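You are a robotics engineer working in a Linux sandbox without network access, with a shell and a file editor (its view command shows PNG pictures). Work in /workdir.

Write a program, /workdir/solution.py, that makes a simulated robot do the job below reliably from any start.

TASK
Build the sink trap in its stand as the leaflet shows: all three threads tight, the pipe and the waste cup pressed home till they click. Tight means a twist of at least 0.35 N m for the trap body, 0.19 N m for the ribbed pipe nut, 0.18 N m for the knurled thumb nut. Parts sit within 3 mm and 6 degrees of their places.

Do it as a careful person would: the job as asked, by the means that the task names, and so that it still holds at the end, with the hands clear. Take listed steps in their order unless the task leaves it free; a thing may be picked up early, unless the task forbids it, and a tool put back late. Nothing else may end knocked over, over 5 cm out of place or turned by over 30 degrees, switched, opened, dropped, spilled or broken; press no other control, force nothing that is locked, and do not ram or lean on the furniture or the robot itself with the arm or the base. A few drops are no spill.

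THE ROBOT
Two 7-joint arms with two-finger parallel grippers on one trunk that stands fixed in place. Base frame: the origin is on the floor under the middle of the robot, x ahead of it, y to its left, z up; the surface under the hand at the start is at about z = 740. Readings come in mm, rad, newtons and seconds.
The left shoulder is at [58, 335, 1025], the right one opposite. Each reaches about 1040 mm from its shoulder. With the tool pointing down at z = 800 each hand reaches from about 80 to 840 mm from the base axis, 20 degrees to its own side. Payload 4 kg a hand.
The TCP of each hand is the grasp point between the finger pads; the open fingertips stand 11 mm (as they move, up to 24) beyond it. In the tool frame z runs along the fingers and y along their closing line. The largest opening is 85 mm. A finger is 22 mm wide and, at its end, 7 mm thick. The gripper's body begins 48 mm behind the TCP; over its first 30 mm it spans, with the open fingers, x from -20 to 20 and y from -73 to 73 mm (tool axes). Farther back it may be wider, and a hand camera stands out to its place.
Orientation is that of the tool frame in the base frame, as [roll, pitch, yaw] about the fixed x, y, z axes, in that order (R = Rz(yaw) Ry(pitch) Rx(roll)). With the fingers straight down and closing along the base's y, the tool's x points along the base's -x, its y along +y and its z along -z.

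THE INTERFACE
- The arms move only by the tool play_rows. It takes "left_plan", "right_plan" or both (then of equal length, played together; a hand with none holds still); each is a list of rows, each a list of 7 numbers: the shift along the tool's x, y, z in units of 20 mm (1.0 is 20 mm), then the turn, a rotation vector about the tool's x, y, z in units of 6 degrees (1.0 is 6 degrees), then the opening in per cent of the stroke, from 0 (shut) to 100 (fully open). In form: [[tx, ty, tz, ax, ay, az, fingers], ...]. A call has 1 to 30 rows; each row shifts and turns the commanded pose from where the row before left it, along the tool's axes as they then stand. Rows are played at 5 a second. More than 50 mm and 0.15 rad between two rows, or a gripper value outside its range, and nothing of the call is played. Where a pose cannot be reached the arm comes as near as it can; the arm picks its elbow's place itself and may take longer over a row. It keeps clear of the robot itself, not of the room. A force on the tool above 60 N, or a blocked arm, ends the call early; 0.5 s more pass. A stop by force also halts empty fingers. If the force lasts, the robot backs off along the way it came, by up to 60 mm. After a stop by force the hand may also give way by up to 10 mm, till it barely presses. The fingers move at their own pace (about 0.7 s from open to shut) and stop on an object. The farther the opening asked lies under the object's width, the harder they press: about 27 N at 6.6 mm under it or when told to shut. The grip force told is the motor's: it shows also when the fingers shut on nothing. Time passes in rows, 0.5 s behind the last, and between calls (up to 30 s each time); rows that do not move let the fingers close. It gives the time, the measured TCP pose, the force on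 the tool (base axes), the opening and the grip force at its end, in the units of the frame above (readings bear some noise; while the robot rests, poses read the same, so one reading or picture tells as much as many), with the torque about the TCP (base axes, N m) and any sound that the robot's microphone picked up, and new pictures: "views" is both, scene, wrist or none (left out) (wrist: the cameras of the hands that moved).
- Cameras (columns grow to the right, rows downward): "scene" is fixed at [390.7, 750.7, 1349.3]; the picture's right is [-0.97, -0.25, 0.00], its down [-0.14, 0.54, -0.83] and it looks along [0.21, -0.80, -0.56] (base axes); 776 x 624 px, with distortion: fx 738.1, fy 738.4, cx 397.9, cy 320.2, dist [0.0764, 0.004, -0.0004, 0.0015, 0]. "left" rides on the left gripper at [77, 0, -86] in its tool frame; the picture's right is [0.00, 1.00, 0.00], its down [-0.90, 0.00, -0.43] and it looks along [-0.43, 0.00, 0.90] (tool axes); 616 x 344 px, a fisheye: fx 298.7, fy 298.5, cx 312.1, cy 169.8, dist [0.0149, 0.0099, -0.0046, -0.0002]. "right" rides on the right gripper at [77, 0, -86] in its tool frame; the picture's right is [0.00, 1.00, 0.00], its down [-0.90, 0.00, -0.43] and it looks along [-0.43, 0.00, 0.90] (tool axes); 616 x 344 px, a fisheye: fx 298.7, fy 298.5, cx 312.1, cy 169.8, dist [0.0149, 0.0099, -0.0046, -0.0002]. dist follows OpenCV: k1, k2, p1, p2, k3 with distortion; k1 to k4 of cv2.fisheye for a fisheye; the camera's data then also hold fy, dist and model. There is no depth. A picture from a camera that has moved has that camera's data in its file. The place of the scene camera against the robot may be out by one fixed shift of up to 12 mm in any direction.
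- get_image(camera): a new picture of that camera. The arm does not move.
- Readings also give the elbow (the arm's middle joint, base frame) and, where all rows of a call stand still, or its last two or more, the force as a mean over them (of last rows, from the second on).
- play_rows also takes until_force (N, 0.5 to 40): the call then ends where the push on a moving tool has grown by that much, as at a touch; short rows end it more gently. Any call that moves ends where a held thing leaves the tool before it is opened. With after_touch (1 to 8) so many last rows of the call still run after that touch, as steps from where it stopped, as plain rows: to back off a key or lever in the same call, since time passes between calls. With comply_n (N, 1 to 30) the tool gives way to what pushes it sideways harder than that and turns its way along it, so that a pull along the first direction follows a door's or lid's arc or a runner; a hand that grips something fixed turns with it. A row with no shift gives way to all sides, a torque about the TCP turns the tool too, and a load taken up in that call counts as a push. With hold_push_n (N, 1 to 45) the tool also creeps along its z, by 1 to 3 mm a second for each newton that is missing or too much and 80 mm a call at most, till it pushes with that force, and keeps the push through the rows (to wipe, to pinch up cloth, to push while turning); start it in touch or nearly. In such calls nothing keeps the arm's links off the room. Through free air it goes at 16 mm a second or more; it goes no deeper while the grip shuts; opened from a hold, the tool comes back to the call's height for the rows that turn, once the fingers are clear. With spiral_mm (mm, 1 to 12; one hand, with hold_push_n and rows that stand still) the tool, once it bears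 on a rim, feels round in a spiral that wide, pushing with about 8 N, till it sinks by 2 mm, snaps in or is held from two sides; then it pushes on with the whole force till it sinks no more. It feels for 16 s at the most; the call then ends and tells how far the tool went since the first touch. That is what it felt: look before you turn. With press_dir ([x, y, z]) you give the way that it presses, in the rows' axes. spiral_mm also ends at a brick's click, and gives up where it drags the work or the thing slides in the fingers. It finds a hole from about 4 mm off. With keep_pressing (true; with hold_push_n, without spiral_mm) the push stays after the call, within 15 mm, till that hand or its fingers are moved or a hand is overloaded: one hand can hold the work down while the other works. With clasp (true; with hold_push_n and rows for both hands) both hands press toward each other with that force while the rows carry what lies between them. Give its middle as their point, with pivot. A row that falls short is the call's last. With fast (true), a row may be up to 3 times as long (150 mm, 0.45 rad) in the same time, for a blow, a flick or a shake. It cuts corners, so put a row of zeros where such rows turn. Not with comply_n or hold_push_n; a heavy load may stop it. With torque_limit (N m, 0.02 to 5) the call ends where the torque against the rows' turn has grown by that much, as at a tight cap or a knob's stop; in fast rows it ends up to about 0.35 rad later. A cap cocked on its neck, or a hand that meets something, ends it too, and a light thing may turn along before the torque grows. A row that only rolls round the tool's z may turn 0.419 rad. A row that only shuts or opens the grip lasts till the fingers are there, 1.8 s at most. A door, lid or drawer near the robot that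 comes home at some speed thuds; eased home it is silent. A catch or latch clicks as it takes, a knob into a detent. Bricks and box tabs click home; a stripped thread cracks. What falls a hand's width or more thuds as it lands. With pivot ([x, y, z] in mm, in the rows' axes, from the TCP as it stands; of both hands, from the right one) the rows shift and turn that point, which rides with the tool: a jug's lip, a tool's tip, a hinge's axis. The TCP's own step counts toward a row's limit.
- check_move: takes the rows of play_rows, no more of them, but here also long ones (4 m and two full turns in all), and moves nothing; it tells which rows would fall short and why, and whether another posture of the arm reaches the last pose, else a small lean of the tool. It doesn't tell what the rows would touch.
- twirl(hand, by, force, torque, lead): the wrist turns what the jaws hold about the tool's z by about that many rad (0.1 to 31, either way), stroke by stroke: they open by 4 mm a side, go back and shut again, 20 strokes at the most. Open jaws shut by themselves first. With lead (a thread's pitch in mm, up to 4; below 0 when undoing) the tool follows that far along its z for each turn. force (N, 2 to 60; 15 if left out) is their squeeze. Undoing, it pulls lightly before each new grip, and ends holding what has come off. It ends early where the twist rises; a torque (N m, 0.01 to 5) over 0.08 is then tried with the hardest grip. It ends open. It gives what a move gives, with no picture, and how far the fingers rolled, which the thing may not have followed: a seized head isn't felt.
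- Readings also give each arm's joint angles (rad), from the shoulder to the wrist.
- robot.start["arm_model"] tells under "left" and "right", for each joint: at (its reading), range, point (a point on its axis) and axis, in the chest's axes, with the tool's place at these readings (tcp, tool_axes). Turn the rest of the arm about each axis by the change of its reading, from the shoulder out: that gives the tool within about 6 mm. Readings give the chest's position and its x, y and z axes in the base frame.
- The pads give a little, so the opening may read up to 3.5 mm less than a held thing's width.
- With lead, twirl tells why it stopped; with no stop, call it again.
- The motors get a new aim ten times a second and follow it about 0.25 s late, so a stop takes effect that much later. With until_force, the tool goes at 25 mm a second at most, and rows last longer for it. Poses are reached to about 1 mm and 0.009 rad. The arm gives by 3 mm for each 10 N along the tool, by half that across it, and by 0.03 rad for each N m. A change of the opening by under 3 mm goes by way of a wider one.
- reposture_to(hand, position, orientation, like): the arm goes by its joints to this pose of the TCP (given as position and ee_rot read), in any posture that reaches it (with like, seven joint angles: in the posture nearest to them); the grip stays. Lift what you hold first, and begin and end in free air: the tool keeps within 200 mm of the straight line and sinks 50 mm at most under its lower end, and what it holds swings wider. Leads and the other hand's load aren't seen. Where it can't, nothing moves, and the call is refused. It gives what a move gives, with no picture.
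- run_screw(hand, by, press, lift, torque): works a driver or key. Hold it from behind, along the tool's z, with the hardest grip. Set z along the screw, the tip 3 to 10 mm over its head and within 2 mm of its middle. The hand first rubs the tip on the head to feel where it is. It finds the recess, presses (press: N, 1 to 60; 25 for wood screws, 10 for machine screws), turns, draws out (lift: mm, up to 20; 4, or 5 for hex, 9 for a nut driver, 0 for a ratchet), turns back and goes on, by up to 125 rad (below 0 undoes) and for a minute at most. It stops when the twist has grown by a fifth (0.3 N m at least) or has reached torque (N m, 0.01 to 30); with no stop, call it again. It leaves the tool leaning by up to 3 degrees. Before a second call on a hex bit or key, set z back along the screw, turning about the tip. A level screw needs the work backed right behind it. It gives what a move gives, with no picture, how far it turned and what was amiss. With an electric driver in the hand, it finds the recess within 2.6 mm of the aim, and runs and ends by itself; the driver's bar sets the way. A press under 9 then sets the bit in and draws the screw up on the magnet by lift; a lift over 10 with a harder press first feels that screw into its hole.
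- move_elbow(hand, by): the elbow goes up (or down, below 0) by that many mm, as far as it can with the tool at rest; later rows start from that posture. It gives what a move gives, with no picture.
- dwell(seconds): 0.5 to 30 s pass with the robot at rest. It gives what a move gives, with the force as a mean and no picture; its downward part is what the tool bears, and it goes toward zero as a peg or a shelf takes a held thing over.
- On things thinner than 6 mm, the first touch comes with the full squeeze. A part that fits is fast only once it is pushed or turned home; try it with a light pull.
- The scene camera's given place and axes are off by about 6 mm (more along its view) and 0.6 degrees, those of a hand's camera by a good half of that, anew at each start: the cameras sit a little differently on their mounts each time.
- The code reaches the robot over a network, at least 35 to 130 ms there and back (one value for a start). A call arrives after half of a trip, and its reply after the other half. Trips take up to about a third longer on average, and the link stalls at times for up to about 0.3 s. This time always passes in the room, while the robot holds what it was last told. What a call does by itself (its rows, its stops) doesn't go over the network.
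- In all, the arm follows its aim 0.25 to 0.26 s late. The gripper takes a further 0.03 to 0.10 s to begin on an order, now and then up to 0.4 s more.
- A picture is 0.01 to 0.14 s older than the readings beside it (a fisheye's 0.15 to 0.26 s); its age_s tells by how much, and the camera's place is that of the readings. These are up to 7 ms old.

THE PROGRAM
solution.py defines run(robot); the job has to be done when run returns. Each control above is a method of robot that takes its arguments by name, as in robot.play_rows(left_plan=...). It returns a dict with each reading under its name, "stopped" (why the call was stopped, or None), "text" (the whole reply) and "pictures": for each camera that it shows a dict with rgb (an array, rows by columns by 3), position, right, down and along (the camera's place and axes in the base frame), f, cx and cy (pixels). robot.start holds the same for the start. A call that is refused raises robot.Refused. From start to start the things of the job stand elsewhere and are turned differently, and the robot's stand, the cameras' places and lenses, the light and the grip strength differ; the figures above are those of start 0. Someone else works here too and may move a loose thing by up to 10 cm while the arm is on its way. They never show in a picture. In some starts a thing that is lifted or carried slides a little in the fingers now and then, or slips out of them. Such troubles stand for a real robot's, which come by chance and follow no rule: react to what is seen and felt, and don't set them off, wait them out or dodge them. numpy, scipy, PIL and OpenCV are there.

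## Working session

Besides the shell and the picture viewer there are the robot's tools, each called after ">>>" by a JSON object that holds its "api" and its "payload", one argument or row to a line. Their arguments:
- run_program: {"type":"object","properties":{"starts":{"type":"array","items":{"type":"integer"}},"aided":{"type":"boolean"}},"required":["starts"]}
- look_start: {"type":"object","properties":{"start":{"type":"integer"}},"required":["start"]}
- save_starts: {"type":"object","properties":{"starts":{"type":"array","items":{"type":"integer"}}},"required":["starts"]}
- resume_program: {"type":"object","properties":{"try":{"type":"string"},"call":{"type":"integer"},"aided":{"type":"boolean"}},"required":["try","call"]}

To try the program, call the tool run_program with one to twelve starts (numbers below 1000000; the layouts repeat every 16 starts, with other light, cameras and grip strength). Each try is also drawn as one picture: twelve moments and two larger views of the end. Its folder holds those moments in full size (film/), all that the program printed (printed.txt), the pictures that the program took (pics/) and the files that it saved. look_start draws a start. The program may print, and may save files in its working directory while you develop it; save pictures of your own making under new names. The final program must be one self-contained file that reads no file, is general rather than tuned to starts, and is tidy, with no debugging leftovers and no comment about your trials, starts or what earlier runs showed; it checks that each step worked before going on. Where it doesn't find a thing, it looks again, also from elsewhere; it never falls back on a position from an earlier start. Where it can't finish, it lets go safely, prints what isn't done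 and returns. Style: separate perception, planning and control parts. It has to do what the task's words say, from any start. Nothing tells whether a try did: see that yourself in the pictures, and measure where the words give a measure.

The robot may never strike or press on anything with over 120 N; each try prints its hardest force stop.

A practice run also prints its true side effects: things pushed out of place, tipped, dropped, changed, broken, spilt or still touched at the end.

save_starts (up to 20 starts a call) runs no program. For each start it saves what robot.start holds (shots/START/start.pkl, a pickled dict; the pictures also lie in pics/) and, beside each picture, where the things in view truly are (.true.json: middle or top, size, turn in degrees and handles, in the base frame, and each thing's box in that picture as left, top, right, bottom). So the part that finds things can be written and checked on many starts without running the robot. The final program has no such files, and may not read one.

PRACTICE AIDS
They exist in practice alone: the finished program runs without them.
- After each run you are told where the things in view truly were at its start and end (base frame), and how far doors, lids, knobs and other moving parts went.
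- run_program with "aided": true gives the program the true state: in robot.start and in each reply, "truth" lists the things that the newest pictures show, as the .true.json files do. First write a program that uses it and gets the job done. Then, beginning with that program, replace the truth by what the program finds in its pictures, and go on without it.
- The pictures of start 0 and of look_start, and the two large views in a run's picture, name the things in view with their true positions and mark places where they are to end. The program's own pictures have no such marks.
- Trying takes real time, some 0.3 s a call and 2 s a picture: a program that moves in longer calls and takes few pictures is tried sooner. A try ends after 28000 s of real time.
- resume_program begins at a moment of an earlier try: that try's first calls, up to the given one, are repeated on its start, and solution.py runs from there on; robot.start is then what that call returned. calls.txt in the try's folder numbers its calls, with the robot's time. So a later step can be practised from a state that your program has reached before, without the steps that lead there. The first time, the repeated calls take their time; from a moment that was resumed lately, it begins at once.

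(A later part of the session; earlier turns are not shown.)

```bash
cd /workdir && cat src/g_plan.py
```

```text
# ---------------------------------------------------------------- planning: what is known

@dataclass(frozen=True)
class Grip:
    """Where a part is gripped: how high over its foot, how far behind the fingertips, how wide and off its axis."""
    height: float
    depth: float
    width: float
    aside: float = 0.0

    @property
    def openings(self):
        """How far the fingers open for it, the roomier first. A wall is pinched with one finger inside the part."""
        if self.aside:
            return (self.width + 26,) if self.width > 10 else (self.width + 6,)
        return min(85, self.width + 17), self.width + 9


@dataclass(frozen=True)
class Thread:
    """Turns from first touch to the end, the last degrees over which it stiffens, and twists: asked and aimed at."""
    turns: float
    pitch: float
    ramp: float
    tight: float
    limit: float

    @property
    def travel(self):
        return self.turns * self.pitch


@dataclass(frozen=True)
class Seal:
    """How far a seal drops past the rim, how far under that the fingertips centre it, and their opening on it."""
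    drop: float
    centred_at: float
    tamping: float


GRIPS = {STAND: Grip(36, 10, 15.5, 34), BOWL: Grip(48, 10, 58), BOWL_SEAL: Grip(2, 1.3, 6.4, 25.7),
         BODY: Grip(63, 5, 38), PIPE: Grip(60, 12, 30), PIPE_SEAL: Grip(4, 1.8, 6.6, 16.1), PIPE_NUT: Grip(10, 6, 48),
         CUP: Grip(34.5, 7.5, 56), GASKET: Grip(2.5, 1.5, 8.7, 24.4), FLANGE: Grip(13, 4, 58),
         THUMB_NUT: Grip(24.5, 7.5, 27.5)}
BARREL = Grip(42, 8, 56)
THREADS = {BODY: Thread(3, 2.0, 16, 0.35, 0.6), PIPE_NUT: Thread(3, 2.4, 33, 0.19, 0.42),
           THUMB_NUT: Thread(6, 1.0, 39, 0.18, 0.28)}
SEALS = {BOWL_SEAL: Seal(12, 12, 50), PIPE_SEAL: Seal(54.5, 14, 33), GASKET: Seal(3, 5, 47)}
FIRST_TWIST, LAST_TWIST = 45, 320
SEATED_WITHIN = {BOWL: 6, BODY: 2.2, PIPE_NUT: 9, FLANGE: 2.5, THUMB_NUT: 5}
SNAPS = (PIPE, CUP)
SEATS = {STAND: 0, BOWL: 20, BOWL_SEAL: 70, BODY: 74, PIPE: 118.5, PIPE_SEAL: 142, PIPE_NUT: 133, CUP: 180,
         GASKET: 220, FLANGE: 213, THUMB_NUT: 216}
GOES_ON = {BOWL: STAND, BOWL_SEAL: BOWL, BODY: BOWL, PIPE: BODY, PIPE_SEAL: PIPE, PIPE_NUT: PIPE, CUP: PIPE,
           GASKET: CUP, FLANGE: CUP, THUMB_NUT: FLANGE}


class Arm:
    """One arm: where its hand is, how far it is open and what it carries.

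    At `home` the fingers point down; at `level` they point ahead, with the wrist bent up.
    """

    def __init__(self, name, side):
        self.name, self.side, self.mount = name, side, Mount()
        self.shoulder = np.array([58.0, 335.0 * side, 1025.0])
        self.home = Pose(np.array([390.0, 385.0 * side, 1020.0]), 175.0 * side)
        self.level = Pose(np.array([660.0, 350.0 * side, 1100.0]), 170.0 * side, (81.0, -14.0 * side))
        self.pose, self.opening, self.asked = self.home, 85.0, 85.0
        self.part = self.hold = None

    def outward(self, point):
        return heading(bearing(point - self.shoulder))

    def twist(self, pose):
        """How far the wrist is wound; 180 is the middle of its range."""
        return self.side * (pose.yaw - bearing(pose.p - self.shoulder))

    def stretch(self, pose):
        return np.linalg.norm(pose.backed(309.5).p - self.shoulder)

    def reaches(self, pose, spare=0):
        return 262 + spare <= self.stretch(pose) <= 724 - spare and 30 <= self.twist(pose) <= 325

    def pose_at(self, point, R):
        return Pose.of(point, R, bearing(point - self.shoulder) + 180 * self.side)

    def above(self, point, twist=180):
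        return Pose(np.array(point, float), bearing(point - self.shoulder) + twist * self.side)

    def drawn_in(self, pose):
        """The pose, brought towards the shoulder till it is in reach."""
        while self.stretch(pose) > 722 and np.linalg.norm((pose.p - self.shoulder)[:2]) > 300:
            pose = pose.moved(-3 * self.outward(pose.p))
        return pose


@cache
def hand_points(opening):
    wrist = [heading(np.arange(0, 360, 30)) * 48 - UP * z for z in range(170, 370, 30)]
    return np.vstack([*(block.skin(8) for block in finger_blocks(opening)[::4]),
                      *(block.skin(18) for block in finger_blocks(opening) + HAND_BLOCKS), *wrist])


class World:
    """The room, the parts as last seen, those already built up, and the arms."""

    def __init__(self):
        self.left, self.right = self.arms = Arm("left", 1), Arm("right", -1)
        self.room, self.places, self.built = None, {}, []
        self.site = None

    def others(self, *parts):
        return [(part, place) for part, place in self.places.items() if part not in parts]

    def other(self, arm):
        return self.left if arm is self.right else self.right

    def shift_tower(self, part, place):
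        """Takes in a new sighting of a built part: all that is built goes with it."""
        shift = (place.p - self.places[part].p) * (1, 1, 0)
        self.places.update({other: self.places[other].moved(shift) for other in self.built})
        self.places[part] = replace(self.places[part], R=turn(UP * place.yaw))

    def add(self, part, place):
        self.places[part] = place
        self.built.append(part)

    def seat(self, part):
        """Where the part belongs, over the one that it goes on."""
        below = self.places[GOES_ON[part]]
        return Place(np.array([*below.at(GOES_ON[part].height)[:2], self.places[STAND].p[2] + SEATS[part]]))

    def turning_left(self, part):
        """How far a threaded part should still turn, by its height over its seat."""
        return (self.places[part].p[2] - self.seat(part).p[2]) / THREADS[part].pitch * 360

    def rim(self, seal):
        """The height of the rim that a seal has to pass."""
        return self.seat(seal).p[2] + SEALS[seal].drop

    def top(self):
        return max(part.highest(self.places[part]) for part in self.built)

    def clearance(self, arm, pose, opening, ignore=(), now=False, ground=True):
        """The least distance from the hand in that pose to the room and the parts.

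        With `now`, what it carries and the other hand count too.
        """
        if self.room is None:
            return 100.0
        points = hand_points(round(opening))
        if now and arm.part:
            points = np.vstack([points, from_frame(arm.hold, arm.part.skin)])
        points = from_frame(pose, points)
        gaps = [self.room.distance(points).min(), self.headroom(points) if ground else 100]
        low, high = points.min(0), points.max(0)
        for part, place in self.others(*ignore):
            middle, reach = part.middle(place), part.span + 40
            if (middle > low - reach).all() and (middle < high + reach).all():
                gaps.append(part.distance(place, points[((points - middle) ** 2).sum(1) < reach ** 2]).min(initial=40))
        if now:
            other = self.other(arm)
            local = into_frame(other.pose, points)
            close = local[(np.abs(local - (0, 0, -170)) < (140, 140, 240)).all(1)]
            gaps += [block.distance(close).min(initial=40) for block in finger_blocks(other.opening) + HAND_BLOCKS]
        return min(gaps)

    def headroom(self, points):
        return (points[:, 2] - self.room.ground(points)).min()


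def cheapest(options, penalty, accept=None):
    """The best of (cost, option) pairs. The dearer penalty is only worked out as needed; None rules one out."""
    queue = [(cost, k, False, option) for k, (cost, option) in enumerate(options)]
    heapq.heapify(queue)
    while queue:
        cost, k, priced, option = heapq.heappop(queue)
        if priced and (accept is None or accept(option)):
            return option
        extra = None if priced else penalty(option)
        if extra is not None:
            heapq.heappush(queue, (cost + extra, k, True, option))
    return None


def crowding(gap, least=2.0):
    """The penalty for passing this close to something."""
    return None if gap < least else 3 * max(0.0, 14 - gap)


def awkwardness(arm, pose):
    lean = np.array([*pose.lean, 0])
    in_line = abs(lean @ arm.outward(pose.p)) if np.linalg.norm(lean) > 32 else 0
    return (0.3 * np.linalg.norm(lean) + 0.3 * in_line + abs(arm.twist(pose) - 180) / 25
            + max(0, arm.stretch(pose) - 640) / 12)


def detour(arm, pose):
    """The cost of getting there from where the hand is; the first part of the way counts most."""
    return np.sqrt(effort(arm.pose, pose.at_height(arm.pose.p[2]))) / 3


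# ---------------------------------------------------------------- planning: paths

def route(world, arm, goal):
    """Poses that lead to the goal clear of everything: straight if possible, else up, over or round."""
    start, opening = arm.pose, max(arm.opening, arm.asked)

    def gap(pose):
        return world.clearance(arm, pose, opening, now=True)

    def lifted(pose, z):
        return arm.drawn_in(pose.at_height(max(z, pose.p[2])))

    ends = [(start.p, gap(start)), (goal.p, gap(goal))]

    def shortfall(stops):
        worst = 0.0
        for a, b in zip([start, *stops], stops):
            for share in np.linspace(0, 1, int(effort(a, b) / 22) + 2)[1:]:
                pose = a.towards(b, share)
                wanted = min(22, *(own - 2 + 0.2 * np.linalg.norm(pose.p - end) for end, own in ends))
                worst = max(worst, wanted - gap(pose), arm.stretch(pose) - 730, 255 - arm.stretch(pose))
                if worst > 15:
                    return None
        return 60 * worst

    ways = [[goal]]
    for z in (860, 900, 950, 1000, 1050, 1100):
        up, over = lifted(start, z), lifted(goal, z)
        ways += [[up, goal], [over, goal], [up, over, goal]]
        for x, y in ((340, 150), (430, 250), (560, 280), (680, 150)):
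            aside = lifted(replace(start.towards(goal, 0.5), p=np.array([x, y * arm.side, z], float)), z)
            ways += [[aside, goal], [up, aside, over, goal]]
    ways = [[b for a, b in zip([start, *way], way) if effort(a, b) > 1 or b is goal] for way in ways]
    way = cheapest([(sum(effort(a, b) + 40 for a, b in zip([start, *way], way)), way) for way in ways], shortfall)
    if way is None:
        raise Trouble(f"no clear path for the {arm.name} hand")
    return way


def effort(a, b):
    """The length of a move, a degree counting as much as six millimetres."""
    return max(np.linalg.norm(b.p - a.p), 6 * (abs(b.yaw - a.yaw) + np.linalg.norm(np.subtract(b.lean, a.lean))))


# ---------------------------------------------------------------- planning: grasps and places to set down

@dataclass(frozen=True)
class Grasp:
    """`slant` is the angle between the fingers and the part's axis; `opening` is that before the grip."""
    arm: Arm
    part: Part
    pose: Pose
    hold: Place
    slant: float
    opening: float
    width: float


def closing_lines(place):
    if 50 < place.tilt < 130:
        level = unit(np.cross(place.axis, UP))
        return [side * turn(place.axis * roll) @ level for side in (1, -1) for roll in signed(0, 10, 20)]
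    lines = heading(np.arange(0, 360, 15))
    return unit(lines - np.outer(lines @ place.axis, place.axis))


@cache
def gripped_band(part, grip):
    """The points of a part's axis, near the grip, at which it is as wide as the grip."""
    axis = UP * (grip.height + np.arange(-12, 12.1, 0.5))[:, None]
    return axis[np.abs(part.distance(Place(UP * 0), axis + (0, grip.aside + grip.width / 2, 0))) < 1.6]


def pad_cover(part, grip, hold):
    """What share of the gripped band lies on the pads."""
    across, _, along = from_frame(hold, gripped_band(part, grip)).T
    return 1.0 if part.is_seal else np.mean((np.abs(across) < 9.5) & (along < finger_reach(grip.width) - 1))


def grasps(arm, part, place, slants):
    """All grasps of the part that the arm reaches, each with a first cost."""
    grip = BARREL if part is BODY and place.tilt > 50 else GRIPS[part]
    floor, openings = part.lowest(place), grip.openings
    shorts = (0, 0.6) if part.is_seal else (0, 2.5) if place.tilt < 50 else (0, 2.5, 5)
    for line, slant in itertools.product(closing_lines(place), slants):
        along = turn(line * slant) @ -place.axis
        across = np.cross(line, along)
        tips = place.at(grip.height) + line * grip.aside + along * grip.depth
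        plain = arm.pose_at(tips - along * finger_reach(grip.width), np.array([across, line, along]).T)
        if angle_between(along, -UP) > 56 or not (arm.reaches(plain) and arm.reaches(plain.backed(50))):
            continue
        low = abs(across[2]) > 0.25 and tips[2] - 11 * abs(across[2]) < floor + 2
        for short, shift in itertools.product(shorts, (0, 3, 6, 9) if low else (0,)):
            pose = plain.backed(short).moved(across * np.sign(across[2]) * shift)
            hold = relative_to(pose, place)
            cover = pad_cover(part, grip, hold)
            cost = awkwardness(arm, plain) + detour(arm, plain) + 3 * short + shift + 30 * (1 - cover)
            for opening in openings if cover > 0.45 else ():
                yield cost + (6 if opening < openings[0] else 0), Grasp(arm, part, pose, hold, abs(slant), opening, grip.width)


def grasp_penalty(world, grasp):
    arm, part, pose = grasp.arm, grasp.part, grasp.pose
    tips = min(world.headroom(from_frame(pose, hand_points(round(w)))) for w in (grasp.width, grasp.opening))
    if tips < (0.3 if part.is_seal else 1.2):
        return None
    own = part.distance(world.places[part], from_frame(pose, hand_points(round(grasp.opening)))).min()
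    gap = min(world.clearance(arm, pose.backed(back), grasp.opening, [part], ground=False) for back in (0, 25, 55))
    return None if own < 1.5 else crowding(gap)


def signed(*angles):
    return sorted({sign * angle for angle in angles for sign in (1, -1)})


def placing_turns(hold, tilt, yaws):
    """Orientations of the hand in which the held part stands at that tilt."""
    now = FINGERS_DOWN @ hold.axis
    wanted = min((turn([0, sign * tilt, 0]) @ UP for sign in (1, -1)), key=lambda axis: -axis @ now)
    return [turn(UP * yaw) @ swing(now, wanted) @ FINGERS_DOWN for yaw in yaws]


def pose_for(arm, hold, R, foot):
    return arm.pose_at(foot - R @ hold.p, R)


def plan_building(world, arm, part, hold):
    """The pose in which the arm holds the part on its seat."""
    def penalty(pose):
        rise = world.top() + 30 - world.seat(part).p[2]
        if not (arm.reaches(pose) and arm.reaches(pose.moved(UP * rise))):
            return None
        return crowding(min(world.clearance(arm, pose.moved(UP * up), GRIPS[part].openings[0], world.built)
                            for up in (8, rise)))

    poses = [pose_for(arm, hold, R, world.seat(part).p) for R in placing_turns(hold, 0, range(0, 360, 15))]
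    return cheapest([(abs(arm.twist(pose) - 180) / 10 + detour(arm, pose), pose) for pose in poses], penalty)


def laying_pose(world, arm, seal):
    """Near the hand's pose: the held seal level and on the trap's axis, with the fingertips just over the rim."""
    R = swing(carried_by(arm.pose, arm.hold).axis, UP) @ arm.pose.R
    pose = Pose.of(world.seat(seal).p - R @ arm.hold.p, R, arm.pose.yaw)
    return pose.moved(UP * (world.rim(seal) + 0.2 - pose.backed(-finger_reach(arm.opening)).p[2]))


def plan_direct_grasp(world, part, accept):
    """A grasp with which the part can go straight onto the trap."""
    place = world.places[part]
    if place.tilt > 50:
        return None
    options = [(cost + 2 * grasp.slant, grasp)
               for arm in world.arms for cost, grasp in grasps(arm, part, place, signed(0, 3, 6, 9, 13, 18))]
    return cheapest(options, lambda grasp: grasp_penalty(world, grasp),
                    lambda grasp: plan_building(world, grasp.arm, part, grasp.hold) and accept(grasp.arm, grasp.pose))


def plan_moving_grasp(world, part, accept):
    """A grasp with which the part can be set down better: upright, or from upside down at least lying."""
    place = world.places[part]
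    slants = signed(0, 3, 6, 10, 15, 20, 26, 32, 38, 45, 52, 70, 80, 90, 100, 110, 128, 135, 142)
    options = []
    for arm in world.arms:
        for cost, grasp in grasps(arm, part, place, slants):
            if grasp.slant < 55:
                options.append((cost + 0.7 * grasp.slant, grasp))
            elif place.tilt > 50:
                options.append((cost + 200, grasp))

    def can_set_down(grasp):
        return accept(grasp.arm, grasp.pose) and plan_setting_down(world, grasp.arm, part, grasp.hold, accept)

    return cheapest(options, lambda grasp: grasp_penalty(world, grasp), can_set_down)


def free_spots(world, arm, part):
    """Flat spots with room around them, within easy reach and out of the way of the building."""
    room, spots = world.room, table_grid((310, -380), (680, 400), 20.0, 800).reshape(-1, 3)
    around = room.ground(spots[:, None] + heading(np.arange(0, 360, 20)) * (part.span + 8))
    good = (np.ptp(around, axis=1) == 0) & (around[:, 0] == room.ground(spots)) & room.on_table(spots, 80)
    good &= ~in_the_way(world.site, spots, part.span + 25)
    good &= np.abs(np.linalg.norm((spots - arm.shoulder)[:, :2], axis=1) - 500) < 170
    gaps = np.min([np.linalg.norm((spots - other.middle(place))[:, :2], axis=1) - other.span
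                   for other, place in world.others(part)], 0) - part.span
    now = arm.pose.p if arm.part else world.places[part].p
    costs = np.linalg.norm((spots - now)[:, :2], axis=1) / 40 + np.maximum(70 - gaps, 0) / 2
    return sorted(zip(costs[good & (gaps > 20)], spots[good & (gaps > 20)]), key=lambda pair: pair[0])[:12]


def landing_tilt(part, hold):
    """The tilt at which a held part can touch down before the fingers do: upright, lying or about to fall flat."""
    lying = LYING.get(part, 90)
    for tilt in (0,) if angle_between(hold.axis, -UP) < 62 else (lying, lying + 12, lying + 24):
        R, = placing_turns(hold, tilt, [0])
        if (hand_points(round(GRIPS[part].width)) @ R[2]).min() > (from_frame(hold, part.skin) @ R[2]).min() + 1:
            return tilt
    return None


def plan_setting_down(world, arm, part, hold, accept):
    """The pose in which the held part touches down on a free spot; the stand goes to the site."""
    tilt = landing_tilt(part, hold)
    if tilt is None:
        return None
    if part is STAND:
        now = bearing(placing_turns(hold, 0, [0])[0] @ hold.R[:, 0])
        spots, yaws = [(0, world.site.p)], (90 - now, 270 - now)
    else:
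        spots, yaws = free_spots(world, arm, part), range(0, 360, 30)
    options = []
    for (cost, spot), R in itertools.product(spots, placing_turns(hold, tilt, yaws)):
        place = world.room.rest(part, R @ hold.R, spot)
        pose = pose_for(arm, hold, R, place.p)
        if arm.reaches(pose) and arm.reaches(pose.moved(UP * 50)):
            in_line = abs(place.axis @ arm.outward(spot))
            options.append((cost + awkwardness(arm, pose) + detour(arm, pose) + 15 * in_line, pose))

    def penalty(pose):
        if world.headroom(from_frame(pose, hand_points(round(GRIPS[part].width)))) < 0.5:
            return None
        opening = GRIPS[part].openings[0]
        return crowding(min(world.clearance(arm, pose.backed(back), opening, [part], ground=False) for back in (0, 50)))

    return cheapest(options, penalty, lambda pose: accept(arm, pose))


def centred(hold, planned, part):
    """A part's place in the hand once the fingers have pushed it to their middle."""
    height = GRIPS[part].height
    return Place(hold.p + (0, (planned.at(height) - hold.at(height))[1], 0), planned.R)


# ---------------------------------------------------------------- planning: where to look from

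def viewing_pose(world, arm, target, twist, height, ahead=0, aside=0):
    """A free pose over the target, which then lies so far towards the camera and to its side."""
    pose = arm.above(target + UP * height, twist)
    pose = arm.drawn_in(pose.moved(-pose.R @ [ahead, aside, 0]))
    while world.clearance(arm, pose, 85, now=True) < 14 and pose.p[2] < 1090:
        pose = arm.drawn_in(pose.moved(UP * 15))
    return pose


def calibration_poses(world, arm, target):
    return [viewing_pose(world, arm, target, *spec) for spec in
            [(290, 110, 0, 30), (235, 60, 50, -30), (180, 30), (180, 55, 55), (125, 110, -10, -30), (70, 45)]]


def searching_poses(world, arm, target):
    twist = np.clip(arm.twist(arm.pose), 90, 270)
    return [viewing_pose(world, arm, target, twist + more, 150, -25) for more in (-45, 45)]


def inspecting_pose(world, arm):
    top = np.array([*world.places[world.built[-1]].p[:2], world.top()])
    return viewing_pose(world, arm, top, np.clip(arm.twist(arm.pose), 110, 250), 48, 35)


def closing_along(arm, point, line):
    """The hand upright at the point, turned no more than it takes to close along that bearing."""
    poses = [Pose(np.array(point, float), line + 90 + 180 * k) for k in range(-4, 4)]
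    return min((pose for pose in poses if 45 <= arm.twist(pose) <= 310), key=lambda pose: abs(pose.yaw - arm.pose.yaw))


def outlet_pose(world, arm):
    """Over the trap, with the camera on the outlet's side as far as the wrist allows."""
    body = world.places[BODY]
    twist = np.clip(arm.twist(arm.pose_at(body.p, turn(UP * (body.yaw + 180)) @ FINGERS_DOWN)), 50, 310)
    return viewing_pose(world, arm, np.array([*body.p[:2], world.top()]), twist, 48, 10)


# ---------------------------------------------------------------- planning: the site

def in_the_way(site, points, radius):
    """Whether things there would hinder the work at the site or the hand that holds it from the side."""
    back, aside, _ = np.moveaxis(into_frame(site, points), -1, 0)
    return (np.hypot(back, aside) < 100 + radius) | (np.hypot(back - np.clip(back, 0, 330), aside) < 68 + radius)


def plan_site(world):
    """Where to build: level, in reach of both hands and with few parts to clear away.

    The site's x axis points to the side from which the left hand holds the trap. Returns it and those parts.
    """
    room, stand, options = world.room, world.places[STAND], []
    tried = [room.rest(STAND, turn(UP * 90), spot) for spot in table_grid((380, -120), (610, 121), 15.0, 0).reshape(-1, 3)]
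    for place in tried + ([stand] if stand.tilt < 1 else []):
        under = room.ground(from_frame(place, table_grid((-80, -70), (81, 71), 5.0, 0)))
        if under.max() > place.p[2] + 1 or under[7:-7, 5:-5].min() < place.p[2] - 1 or under.max() == room.RIB_Z:
            continue
        if not all(arm.reaches(arm.above(place.at(320))) for arm in world.arms):
            continue
        gaps = {part: STAND.distance(place, from_frame(where, part.skin)).min() for part, where in world.others(STAND)}
        if any(gaps[part] < 25 for part in gaps if part.is_seal):
            continue
        for side in (95, 105, 115, 125):
            site = Place(place.p, turn(UP * side))
            if all(world.left.reaches(holding_pose(site, part).backed(back), 10)
                   for part in (BOWL, CUP) for back in (0, 80)):
                blocking = [part for part, where in world.others(STAND) if not part.is_seal and (
                    gaps[part] < 18 or part not in (BOWL, BODY) and in_the_way(site, part.middle(where), part.span))]
                cost = 100 * len(blocking) + np.hypot(place.p[0] - 530, place.p[1]) / 2 + abs(side - 110) / 2
                options.append((cost + (0 if place is stand else 70), site, blocking))
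    if not options:
        raise Trouble("there is no room to build")
    return min(options, key=lambda option: option[0])[1:]


def holding_pose(site, part):
    """The left hand lying on its side, camera on top, round the bowl's collar or the cup's."""
    pitch, height, short = (82, 62, 6) if part is BOWL else (88, 206, 8)
    return Pose(site.at(height), site.yaw, tuple(-site.R[:2, 0] * pitch)).backed(short)
```

```bash
cd /workdir && cat src/h_control.py dev/hooks.py dev/x_rings.py dev/build.sh dev/tr.sh dev/ed.py
```

```text
# ---------------------------------------------------------------- control

def row_between(a, b, opening):
    spin = Rotation.from_matrix(a.R.T @ b.R).as_rotvec(degrees=True)
    return [float(value) for value in (*into_frame(a, b.p) / 20, *spin / 6, min(opening / 0.85, 100))]


def rows_through(poses, opening):
    return [row_between(a, b, opening) for a, b in zip(poses, poses[1:])]


def evenly(a, b, count):
    return [a.towards(b, share) for share in np.linspace(0, 1, max(int(np.ceil(count)), 1) + 1)]


def eased(start, stops):
    """Poses a row apart through the stops, slower near each."""
    poses = [start]
    for a, b in zip([start, *stops], stops):
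        t = np.linspace(0, 1, int(effort(a, b) / 38) + 2)[1:]
        poses += [a.towards(b, share) for share in (t + 3 * t ** 2 - 2 * t ** 3) / 2]
    return poses


class Rig:
    """Drives the arms, and keeps what the world knows of them up to date."""
    WRIST_DOWN, WRIST_UP = [0, 0.1, 0, 1.9, 0, 1.1, 0], [0, 0.5, 0, 2.3, 0, -1.0, 0]

    def __init__(self, robot, world):
        self.robot, self.world, self.reply, self.sounds = robot, world, robot.start, []
        for arm in world.arms:
            arm.pose = arm.above(self.read(arm, "position"), 180 - self.wrist_angle(arm))
        self.note(robot.start)

    def read(self, arm, name):
        return np.array(self.reply[f"{arm.name}_{name}"], float)

    def wrist_angle(self, arm):
        return np.degrees(self.read(arm, "joint angles")[6])

    def note(self, reply):
        before = [self.wrist_angle(arm) for arm in self.world.arms]
        self.reply = {**self.reply, **reply, "pictures": None}
        self.sounds += [line for line in reply["text"].splitlines() if line.startswith("heard")]
        for arm, angle in zip(self.world.arms, before):
            R = Rotation.from_euler("xyz", self.read(arm, "ee_rot")).as_matrix()
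            rolled = arm.side * (angle - self.wrist_angle(arm))
            arm.pose = Pose.of(self.read(arm, "position"), R, arm.pose.yaw + rolled)
            arm.opening = float(self.read(arm, "opening"))
        return reply

    def heard(self, sound):
        """Whether that sound has come since this was last asked."""
        count = len(self.sounds)
        self.sounds = [line for line in self.sounds if sound not in line]
        return len(self.sounds) < count

    def play(self, plans, **options):
        """Plays each arm's rows. Returns whether one of the options' limits stopped them."""
        count = max(len(rows) for rows in plans.values())
        plans = {f"{arm.name}_plan": rows + [[0.0] * 6 + rows[-1][6:]] * (count - len(rows))
                 for arm, rows in plans.items()}
        for first in range(0, count, 30):
            stopped = self.note(self.robot.play_rows(
                **{name: rows[first:first + 30] for name, rows in plans.items()}, **options))["stopped"] or ""
            for arm in self.world.arms:
                if arm.part and ("left the tool" in stopped or arm.opening < GRIPS[arm.part].width / 3):
                    name, arm.part = arm.part.name, None
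                    raise Trouble(f"the {name} left the fingers")
            if stopped and "asked" not in stopped:
                raise Trouble(f"a move was stopped: {stopped}")
            if stopped:
                return True
        return False

    def follow(self, ways, still=0):
        """Moves arms through their lists of poses, and rests for so many rows."""
        paths = {arm: eased(arm.pose, way) for arm, way in ways.items()}
        self.play({arm: rows_through(path + path[-1:] * still, arm.asked) for arm, path in paths.items()})

    def move(self, arm, *way, still=0):
        self.follow({arm: way}, still)

    def travel(self, goals, still=0):
        """Takes arms to their goals by clear paths."""
        for _ in range(3):
            self.follow({arm: route(self.world, arm, goal) for arm, goal in goals.items()}, still)
            for arm in goals:
                self.raise_elbow(arm)
            goals = {arm: goal for arm, goal in goals.items() if effort(arm.pose, goal) > 12}
            if not goals:
                return
            trace("  travel fell short", [(arm.name, arm.pose, goal) for arm, goal in goals.items()])  #dev
        raise Trouble("a hand did not get to its goal")

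    def raise_elbow(self, arm):
        """Keeps the elbow from swinging out to the wall or down to the table."""
        line = unit(arm.pose.backed(309.5).p - arm.shoulder)
        elbow = self.read(arm, "elbow") - arm.shoulder
        elbow, up = elbow - line * (elbow @ line), unit(UP - line * line[2])
        top = up * np.linalg.norm(elbow)
        if np.linalg.norm(top - elbow) > 170:
            trace("  elbow", arm.name, self.read(arm, "elbow"), top - elbow)  #dev
            self.note(self.robot.move_elbow(hand=arm.name, by=float(min(top[2] - elbow[2], 300))))

    def reposture(self, arm, pose):
        """Takes the arm to its home or level pose, with the elbow up and the wrist unwound."""
        like = self.WRIST_UP if pose is arm.level else self.WRIST_DOWN
        orientation = Rotation.from_matrix(pose.R).as_euler("xyz").tolist()
        try:
            self.note(self.robot.reposture_to(
                hand=arm.name, position=pose.p.tolist(), orientation=orientation, like=like))
            arm.pose = arm.pose_at(arm.pose.p, arm.pose.R)
        except self.robot.Refused:
            trace("  refused", traceback.format_exc()[-200:])  #dev
            self.travel({arm: pose})

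    def can_reach(self, arm, pose):
        if np.linalg.norm(pose.lean) < 25:
            return True
        over = arm.drawn_in(pose.backed(45).at_height(max(pose.p[2], 900)))
        rows = rows_through(evenly(arm.pose, over, 10) + evenly(over, pose, 3)[1:], arm.asked)
        return "fall short" not in self.robot.check_move(**{f"{arm.name}_plan": rows})["text"]

    def align(self, arm, goal, within=0.45):
        """Brings the hand to a pose close by, to a fraction of a millimetre."""
        for gain in (1.0, 0.8, 0.7, 0.6, 0.6):
            if np.linalg.norm((goal.p - arm.pose.p) * (1, 1, 0.8)) > within or effort(arm.pose, goal) > 4:
                self.move(arm, arm.pose.towards(goal, gain), still=1)

    def feel(self, arm, goal, force, step):
        """Moves in steps of so many mm till it meets that force. Returns whether it did."""
        path = evenly(arm.pose, goal, effort(arm.pose, goal) / step)
        return self.play({arm: rows_through(path, arm.asked)}, until_force=force)

    def fingers(self, arm, opening):
        arm.asked = opening
        self.play({arm: [row_between(arm.pose, arm.pose, opening)]})

    def close_in_stages(self, arm, widths, rise=0.0):
        """Closes through these openings, drawing back so that the fingertips stay level or rise by so much."""
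        poses = [arm.pose.backed(finger_reach(width) - finger_reach(widths[0]) + up)
                 for width, up in zip(widths, np.linspace(0, rise, len(widths)))]
        arm.asked = widths[-1]
        self.play({arm: [row_between(a, b, width) for a, b, width in zip(poses[:1] + poses, poses, widths)]})

    def turning_room(self, arm):
        """How far the hand can still turn clockwise."""
        return min(LAST_TWIST - arm.twist(arm.pose), self.wrist_angle(arm) + 160)

    def roll(self, arm, angle, pace, **options):
        """Turns the hand clockwise by `pace` degrees a row. Returns how far it turned, and whether it met a limit."""
        start = arm.pose
        path = evenly(start, replace(start, yaw=start.yaw - angle), abs(angle) / pace)
        stopped = self.play({arm: rows_through(path, arm.asked)}, **options)
        return start.yaw - arm.pose.yaw, stopped

    def wait(self, seconds):
        self.note(self.robot.dwell(seconds=seconds))

    def look(self, arm):
        picture = self.note(self.robot.get_image(camera=arm.name))["pictures"][arm.name]
        return View(picture, arm.mount, arm.pose, arm.opening)

    def look_from(self, goals):
        self.travel(goals, still=2)
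        return [self.look(arm) for arm in goals]


# ======== development hooks
import pickle, os, time, traceback, copyreg
np.set_printoptions(precision=1, suppress=True, linewidth=250)
TRUE_NAMES = {STAND: 'trap stand', BOWL: 'trap bowl', BOWL_SEAL: 'bowl seal', BODY: 'trap body', PIPE: 'inlet pipe', PIPE_SEAL: 'pipe seal',
              PIPE_NUT: 'ribbed pipe nut', CUP: 'waste cup', GASKET: 'sink gasket', FLANGE: 'steel waste flange', THUMB_NUT: 'knurled thumb nut'}
class DEV: rig = None; truth = {}; pics = 0; calls = 0; out = None; n = 0; live = False
Pose.__repr__ = lambda s: 'P(%s y%.0f l%s)' % (s.p, s.yaw, np.array(s.lean).round())
Place.__repr__ = lambda s: 'L(%s t%.1f y%.0f)' % (s.p, s.tilt, s.yaw)
Sighting.__repr__ = lambda s: '%s a%.0f s%.2f e%.2f' % (s.place, s.area, s.share, s.edges)
def trace(*a):
    if DEV.live: print('%4.0f #%d' % (DEV.rig.reply['time'] if DEV.rig else 0, DEV.calls), *a, file=DEV.out, flush=True)
    elif os.environ.get('TRACE'): print(*a)
def truly(part):
    t = DEV.truth.get(TRUE_NAMES[part])
    return '' if not t else 'T(%.0f %.0f z%.0f-%.0f t%d y%.0f)' % (*true_middle(part)[:2], *t['foot_top_z'], t['tilt'], t['yaw'])
def true_middle(part):
    t = DEV.truth[TRUE_NAMES[part]]; c = np.array(t['centre'], float)
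    return c - heading(t['yaw']) * 10.5 if part is BODY else c
def report(tag, *parts):
    w = DEV.rig.world
    for part in parts:
        pl = w.places.get(part) or next((carried_by(a.pose, a.hold) for a in w.arms if a.part is part), None)
        err = part.middle(pl) - true_middle(part) if pl and TRUE_NAMES[part] in DEV.truth else ''
        trace('  >', tag, part.name, pl, 'err', err, truly(part))
def part_named(n): return next(p for p in (*PARTS, DRYING_BOARD) if p.name == n)
def plain(x):
    if isinstance(x, Part): return ('part', x.name)
    if isinstance(x, View): return ('view', x.number, x.mount.error, plain(Place(x.tool.p, x.tool.R)), x.opening, x.camera_name)
    if isinstance(x, Place): return ('place', x.p, x.R)
    if isinstance(x, Pose): return ('pose', x.p, x.yaw, x.lean)
    if isinstance(x, Room): return ('room', x.middle, plain(x.leaflet))
    if isinstance(x, (list, tuple)): return [plain(y) for y in x]
    if isinstance(x, dict): return [[plain(k), plain(v)] for k, v in x.items()]
    if isinstance(x, Arm): return ('arm', x.name, plain(x.pose), x.opening, x.asked, plain(x.part), plain(x.hold))
    if isinstance(x, World): return ('world', plain(x.arms), plain(x.room), plain(x.places), plain(x.built), plain(x.site))
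    if callable(x) or isinstance(x, Grasp): return None
    return x
def record(kind, **k):
    with open('log.pkl', 'ab') as f: pickle.dump(dict(kind=kind, call=DEV.calls, truth=dict(DEV.truth), **k), f)
def logged(name):
    f = globals()[name]
    def g(*a):
        if not DEV.live: return f(*a)
        args = plain(a); out = None
        try: out = f(*a); return out
        finally: record(name, args=args, out=plain(out))
    globals()[name] = g
for name in [n for n in globals() if n.startswith(('find_', 'plan_site', 'plan_direct', 'plan_moving', 'fit_mount')) and n not in ('find_alike', 'find_leaflet', 'find_held_seal')]: logged(name)
_note, _look, _run = Rig.note, Rig.look, run
def note(s, reply):
    DEV.rig = s
    for t in reply.get('truth') or []: DEV.truth[t['name']] = t
    ex = [l[:200] for l in reply['text'].split('\n') if not l.startswith(('left_', 'right_', 'chest', 'time')) and 'joints allow' not in l and 'was asked' not in l and 'amount asked' not in l and l != 'taken']
    r = _note(s, reply)
    if ex and DEV.calls: trace('  !', ex)
    return r
def look(s, arm):
    v = _look(s, arm); v.number = DEV.pics; v.camera_name = arm.name; DEV.pics += 1
    record('picture', number=v.number, png=cv2.imencode('.png', v.rgb)[1], data=dict(position=v.given.p, right=v.given.R[:, 0], down=v.given.R[:, 1], along=v.given.R[:, 2], f=v.focal[0], fy=v.focal[1], cx=v.centre[0], cy=v.centre[1], dist=v.dist))
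    return v
class Counting:
    def __init__(s, r): s.r = r
    def __getattr__(s, n):
        a = getattr(s.r, n)
        if n in ('start', 'Refused'): return a
        def g(**k):
            DEV.calls += 1
            return a(**k)
        return g
def run(robot):
    DEV.live = True; DEV.out = open('trace.txt', 'w')
    import builtins; say = builtins.print
    globals()['print'] = lambda *a, **k: (say(*a, **k), None if 'file' in k else trace('PRINT', *a))
    try: _run(Counting(robot))
    except Exception:
        trace(traceback.format_exc()); say(traceback.format_exc()[-600:]); record('crash', args=plain([DEV.rig.world]))
    import resource; say('time', DEV.rig.reply['time'], 'cpu', round(time.process_time()), 'calls', DEV.calls, 'pics', DEV.pics, 'MB', resource.getrusage(0).ru_maxrss // 1000)
Rig.note, Rig.look = note, look

# ======== ring test on loose parts
def _seat(s, part):
    below = s.places[GOES_ON[part]]
    return Place(np.array([*below.at(GOES_ON[part].height)[:2], below.p[2] + SEATS[part] - SEATS[GOES_ON[part]]]))
World.seat = _seat
def ring_test(rig, seal):
    w, tube = rig.world, GOES_ON[seal]
    w.built = []
    w.site = Place(np.array([900., 900, 747]))
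    pl = w.places[tube]
    if pl.tilt > 2.5 or pl.p[0] > 660 or abs(pl.p[1]) > 260:
        shift_part(rig, tube)
    w.places[tube] = w.room.rest(tube, np.eye(3), tube.middle(w.places[tube]))
    w.built = [tube]
    arm = fetch(rig, seal)
    lay_seal(rig, arm)
    DEV.last = arm
    first = truly(seal)
    rig.wait(1)
    print(seal.name, 'released', truly(seal), 'on', truly(tube))
    try: bed_seal(rig, arm, seal)
    except Trouble as t: print('  ', t)
    print('   end', truly(seal))
    w.built = []
def steps():
    yield "find", take_stock, ()
    for seal in (BOWL_SEAL, GASKET, PIPE_SEAL): yield "ring " + seal.name, ring_test, (seal,)
def attempt(rig, aim, step, arguments):
    for _ in range(1):
        try:
            trace("==", aim); step(rig, *arguments)
        except (Trouble, rig.robot.Refused) as trouble:
            print(f"While trying to {aim}: {trouble}.")
            with suppress(Trouble, rig.robot.Refused): recover(rig)
    return True
cd /workdir
cat src/[a-z]_*.py dev/hooks.py > lib.py
cat src/[a-z]_*.py | grep -v '#dev$' > final.py
if [ "$1" = final ]; then cp final.py solution.py; else cp lib.py solution.py; fi
python3 -c "import lib, final"
# tr.sh run from to [pattern]
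awk -v a=${2:-0} -v b=${3:-99999} '($1+0>=a && $1+0<=b) || $1 !~ /^[0-9]+$/' /workdir/runs/$1/trace.txt | grep -v "'taken'" | grep -vE "> (put on|lined up|tamped|released) (stand|bowl L|trap body L.*z8[12].-88|inlet pipe L.*z8[56].-9[34]|waste cup L.*z92.-9[67])" | grep -E "${4:-.}" | sed -E 's/([0-9]\.[0-9])[0-9]{3,}/\1/g; s/  +/ /g; s/\[ /[/g; s/ \]/]/g' | cut -c1-${W:-190}
def sub(path,a,b,n=1):
    path='/workdir/src/'+{'a':'a_head','c':'c_geom','d':'d_parts','e':'e_view','f':'f_find','g':'g_plan','h':'h_control','i':'i_job'}[path]+'.py' if len(path)==1 else path
    s=open(path).read(); assert a in s,(path,a); open(path,'w').write(s.replace(a,b) if n==0 else s.replace(a,b,n))
def func(path,name,new):
    """replace a top-level function (or method, by indent of new) by new text"""
    import re
    path='/workdir/src/'+{'a':'a_head','c':'c_geom','d':'d_parts','e':'e_view','f':'f_find','g':'g_plan','h':'h_control','i':'i_job'}[path]+'.py'
    L=open(path).read().split('\n'); ks=[k for k,l in enumerate(L) if re.match(r'\s*(def|class) %s[(:]'%name,l)]; assert len(ks)==1,(name,ks)
    k=ks[0]; ind=len(L[k])-len(L[k].lstrip()); j=k+1
    while j<len(L) and (not L[j].strip() or len(L[j])-len(L[j].lstrip())>ind): j+=1
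    while not L[j-1].strip(): j-=1
    if not new:
        while j<len(L) and not L[j].strip(): j+=1
    L[k:j]=new.strip('\n').split('\n') if new else []
    open(path,'w').write('\n'.join(L))
```

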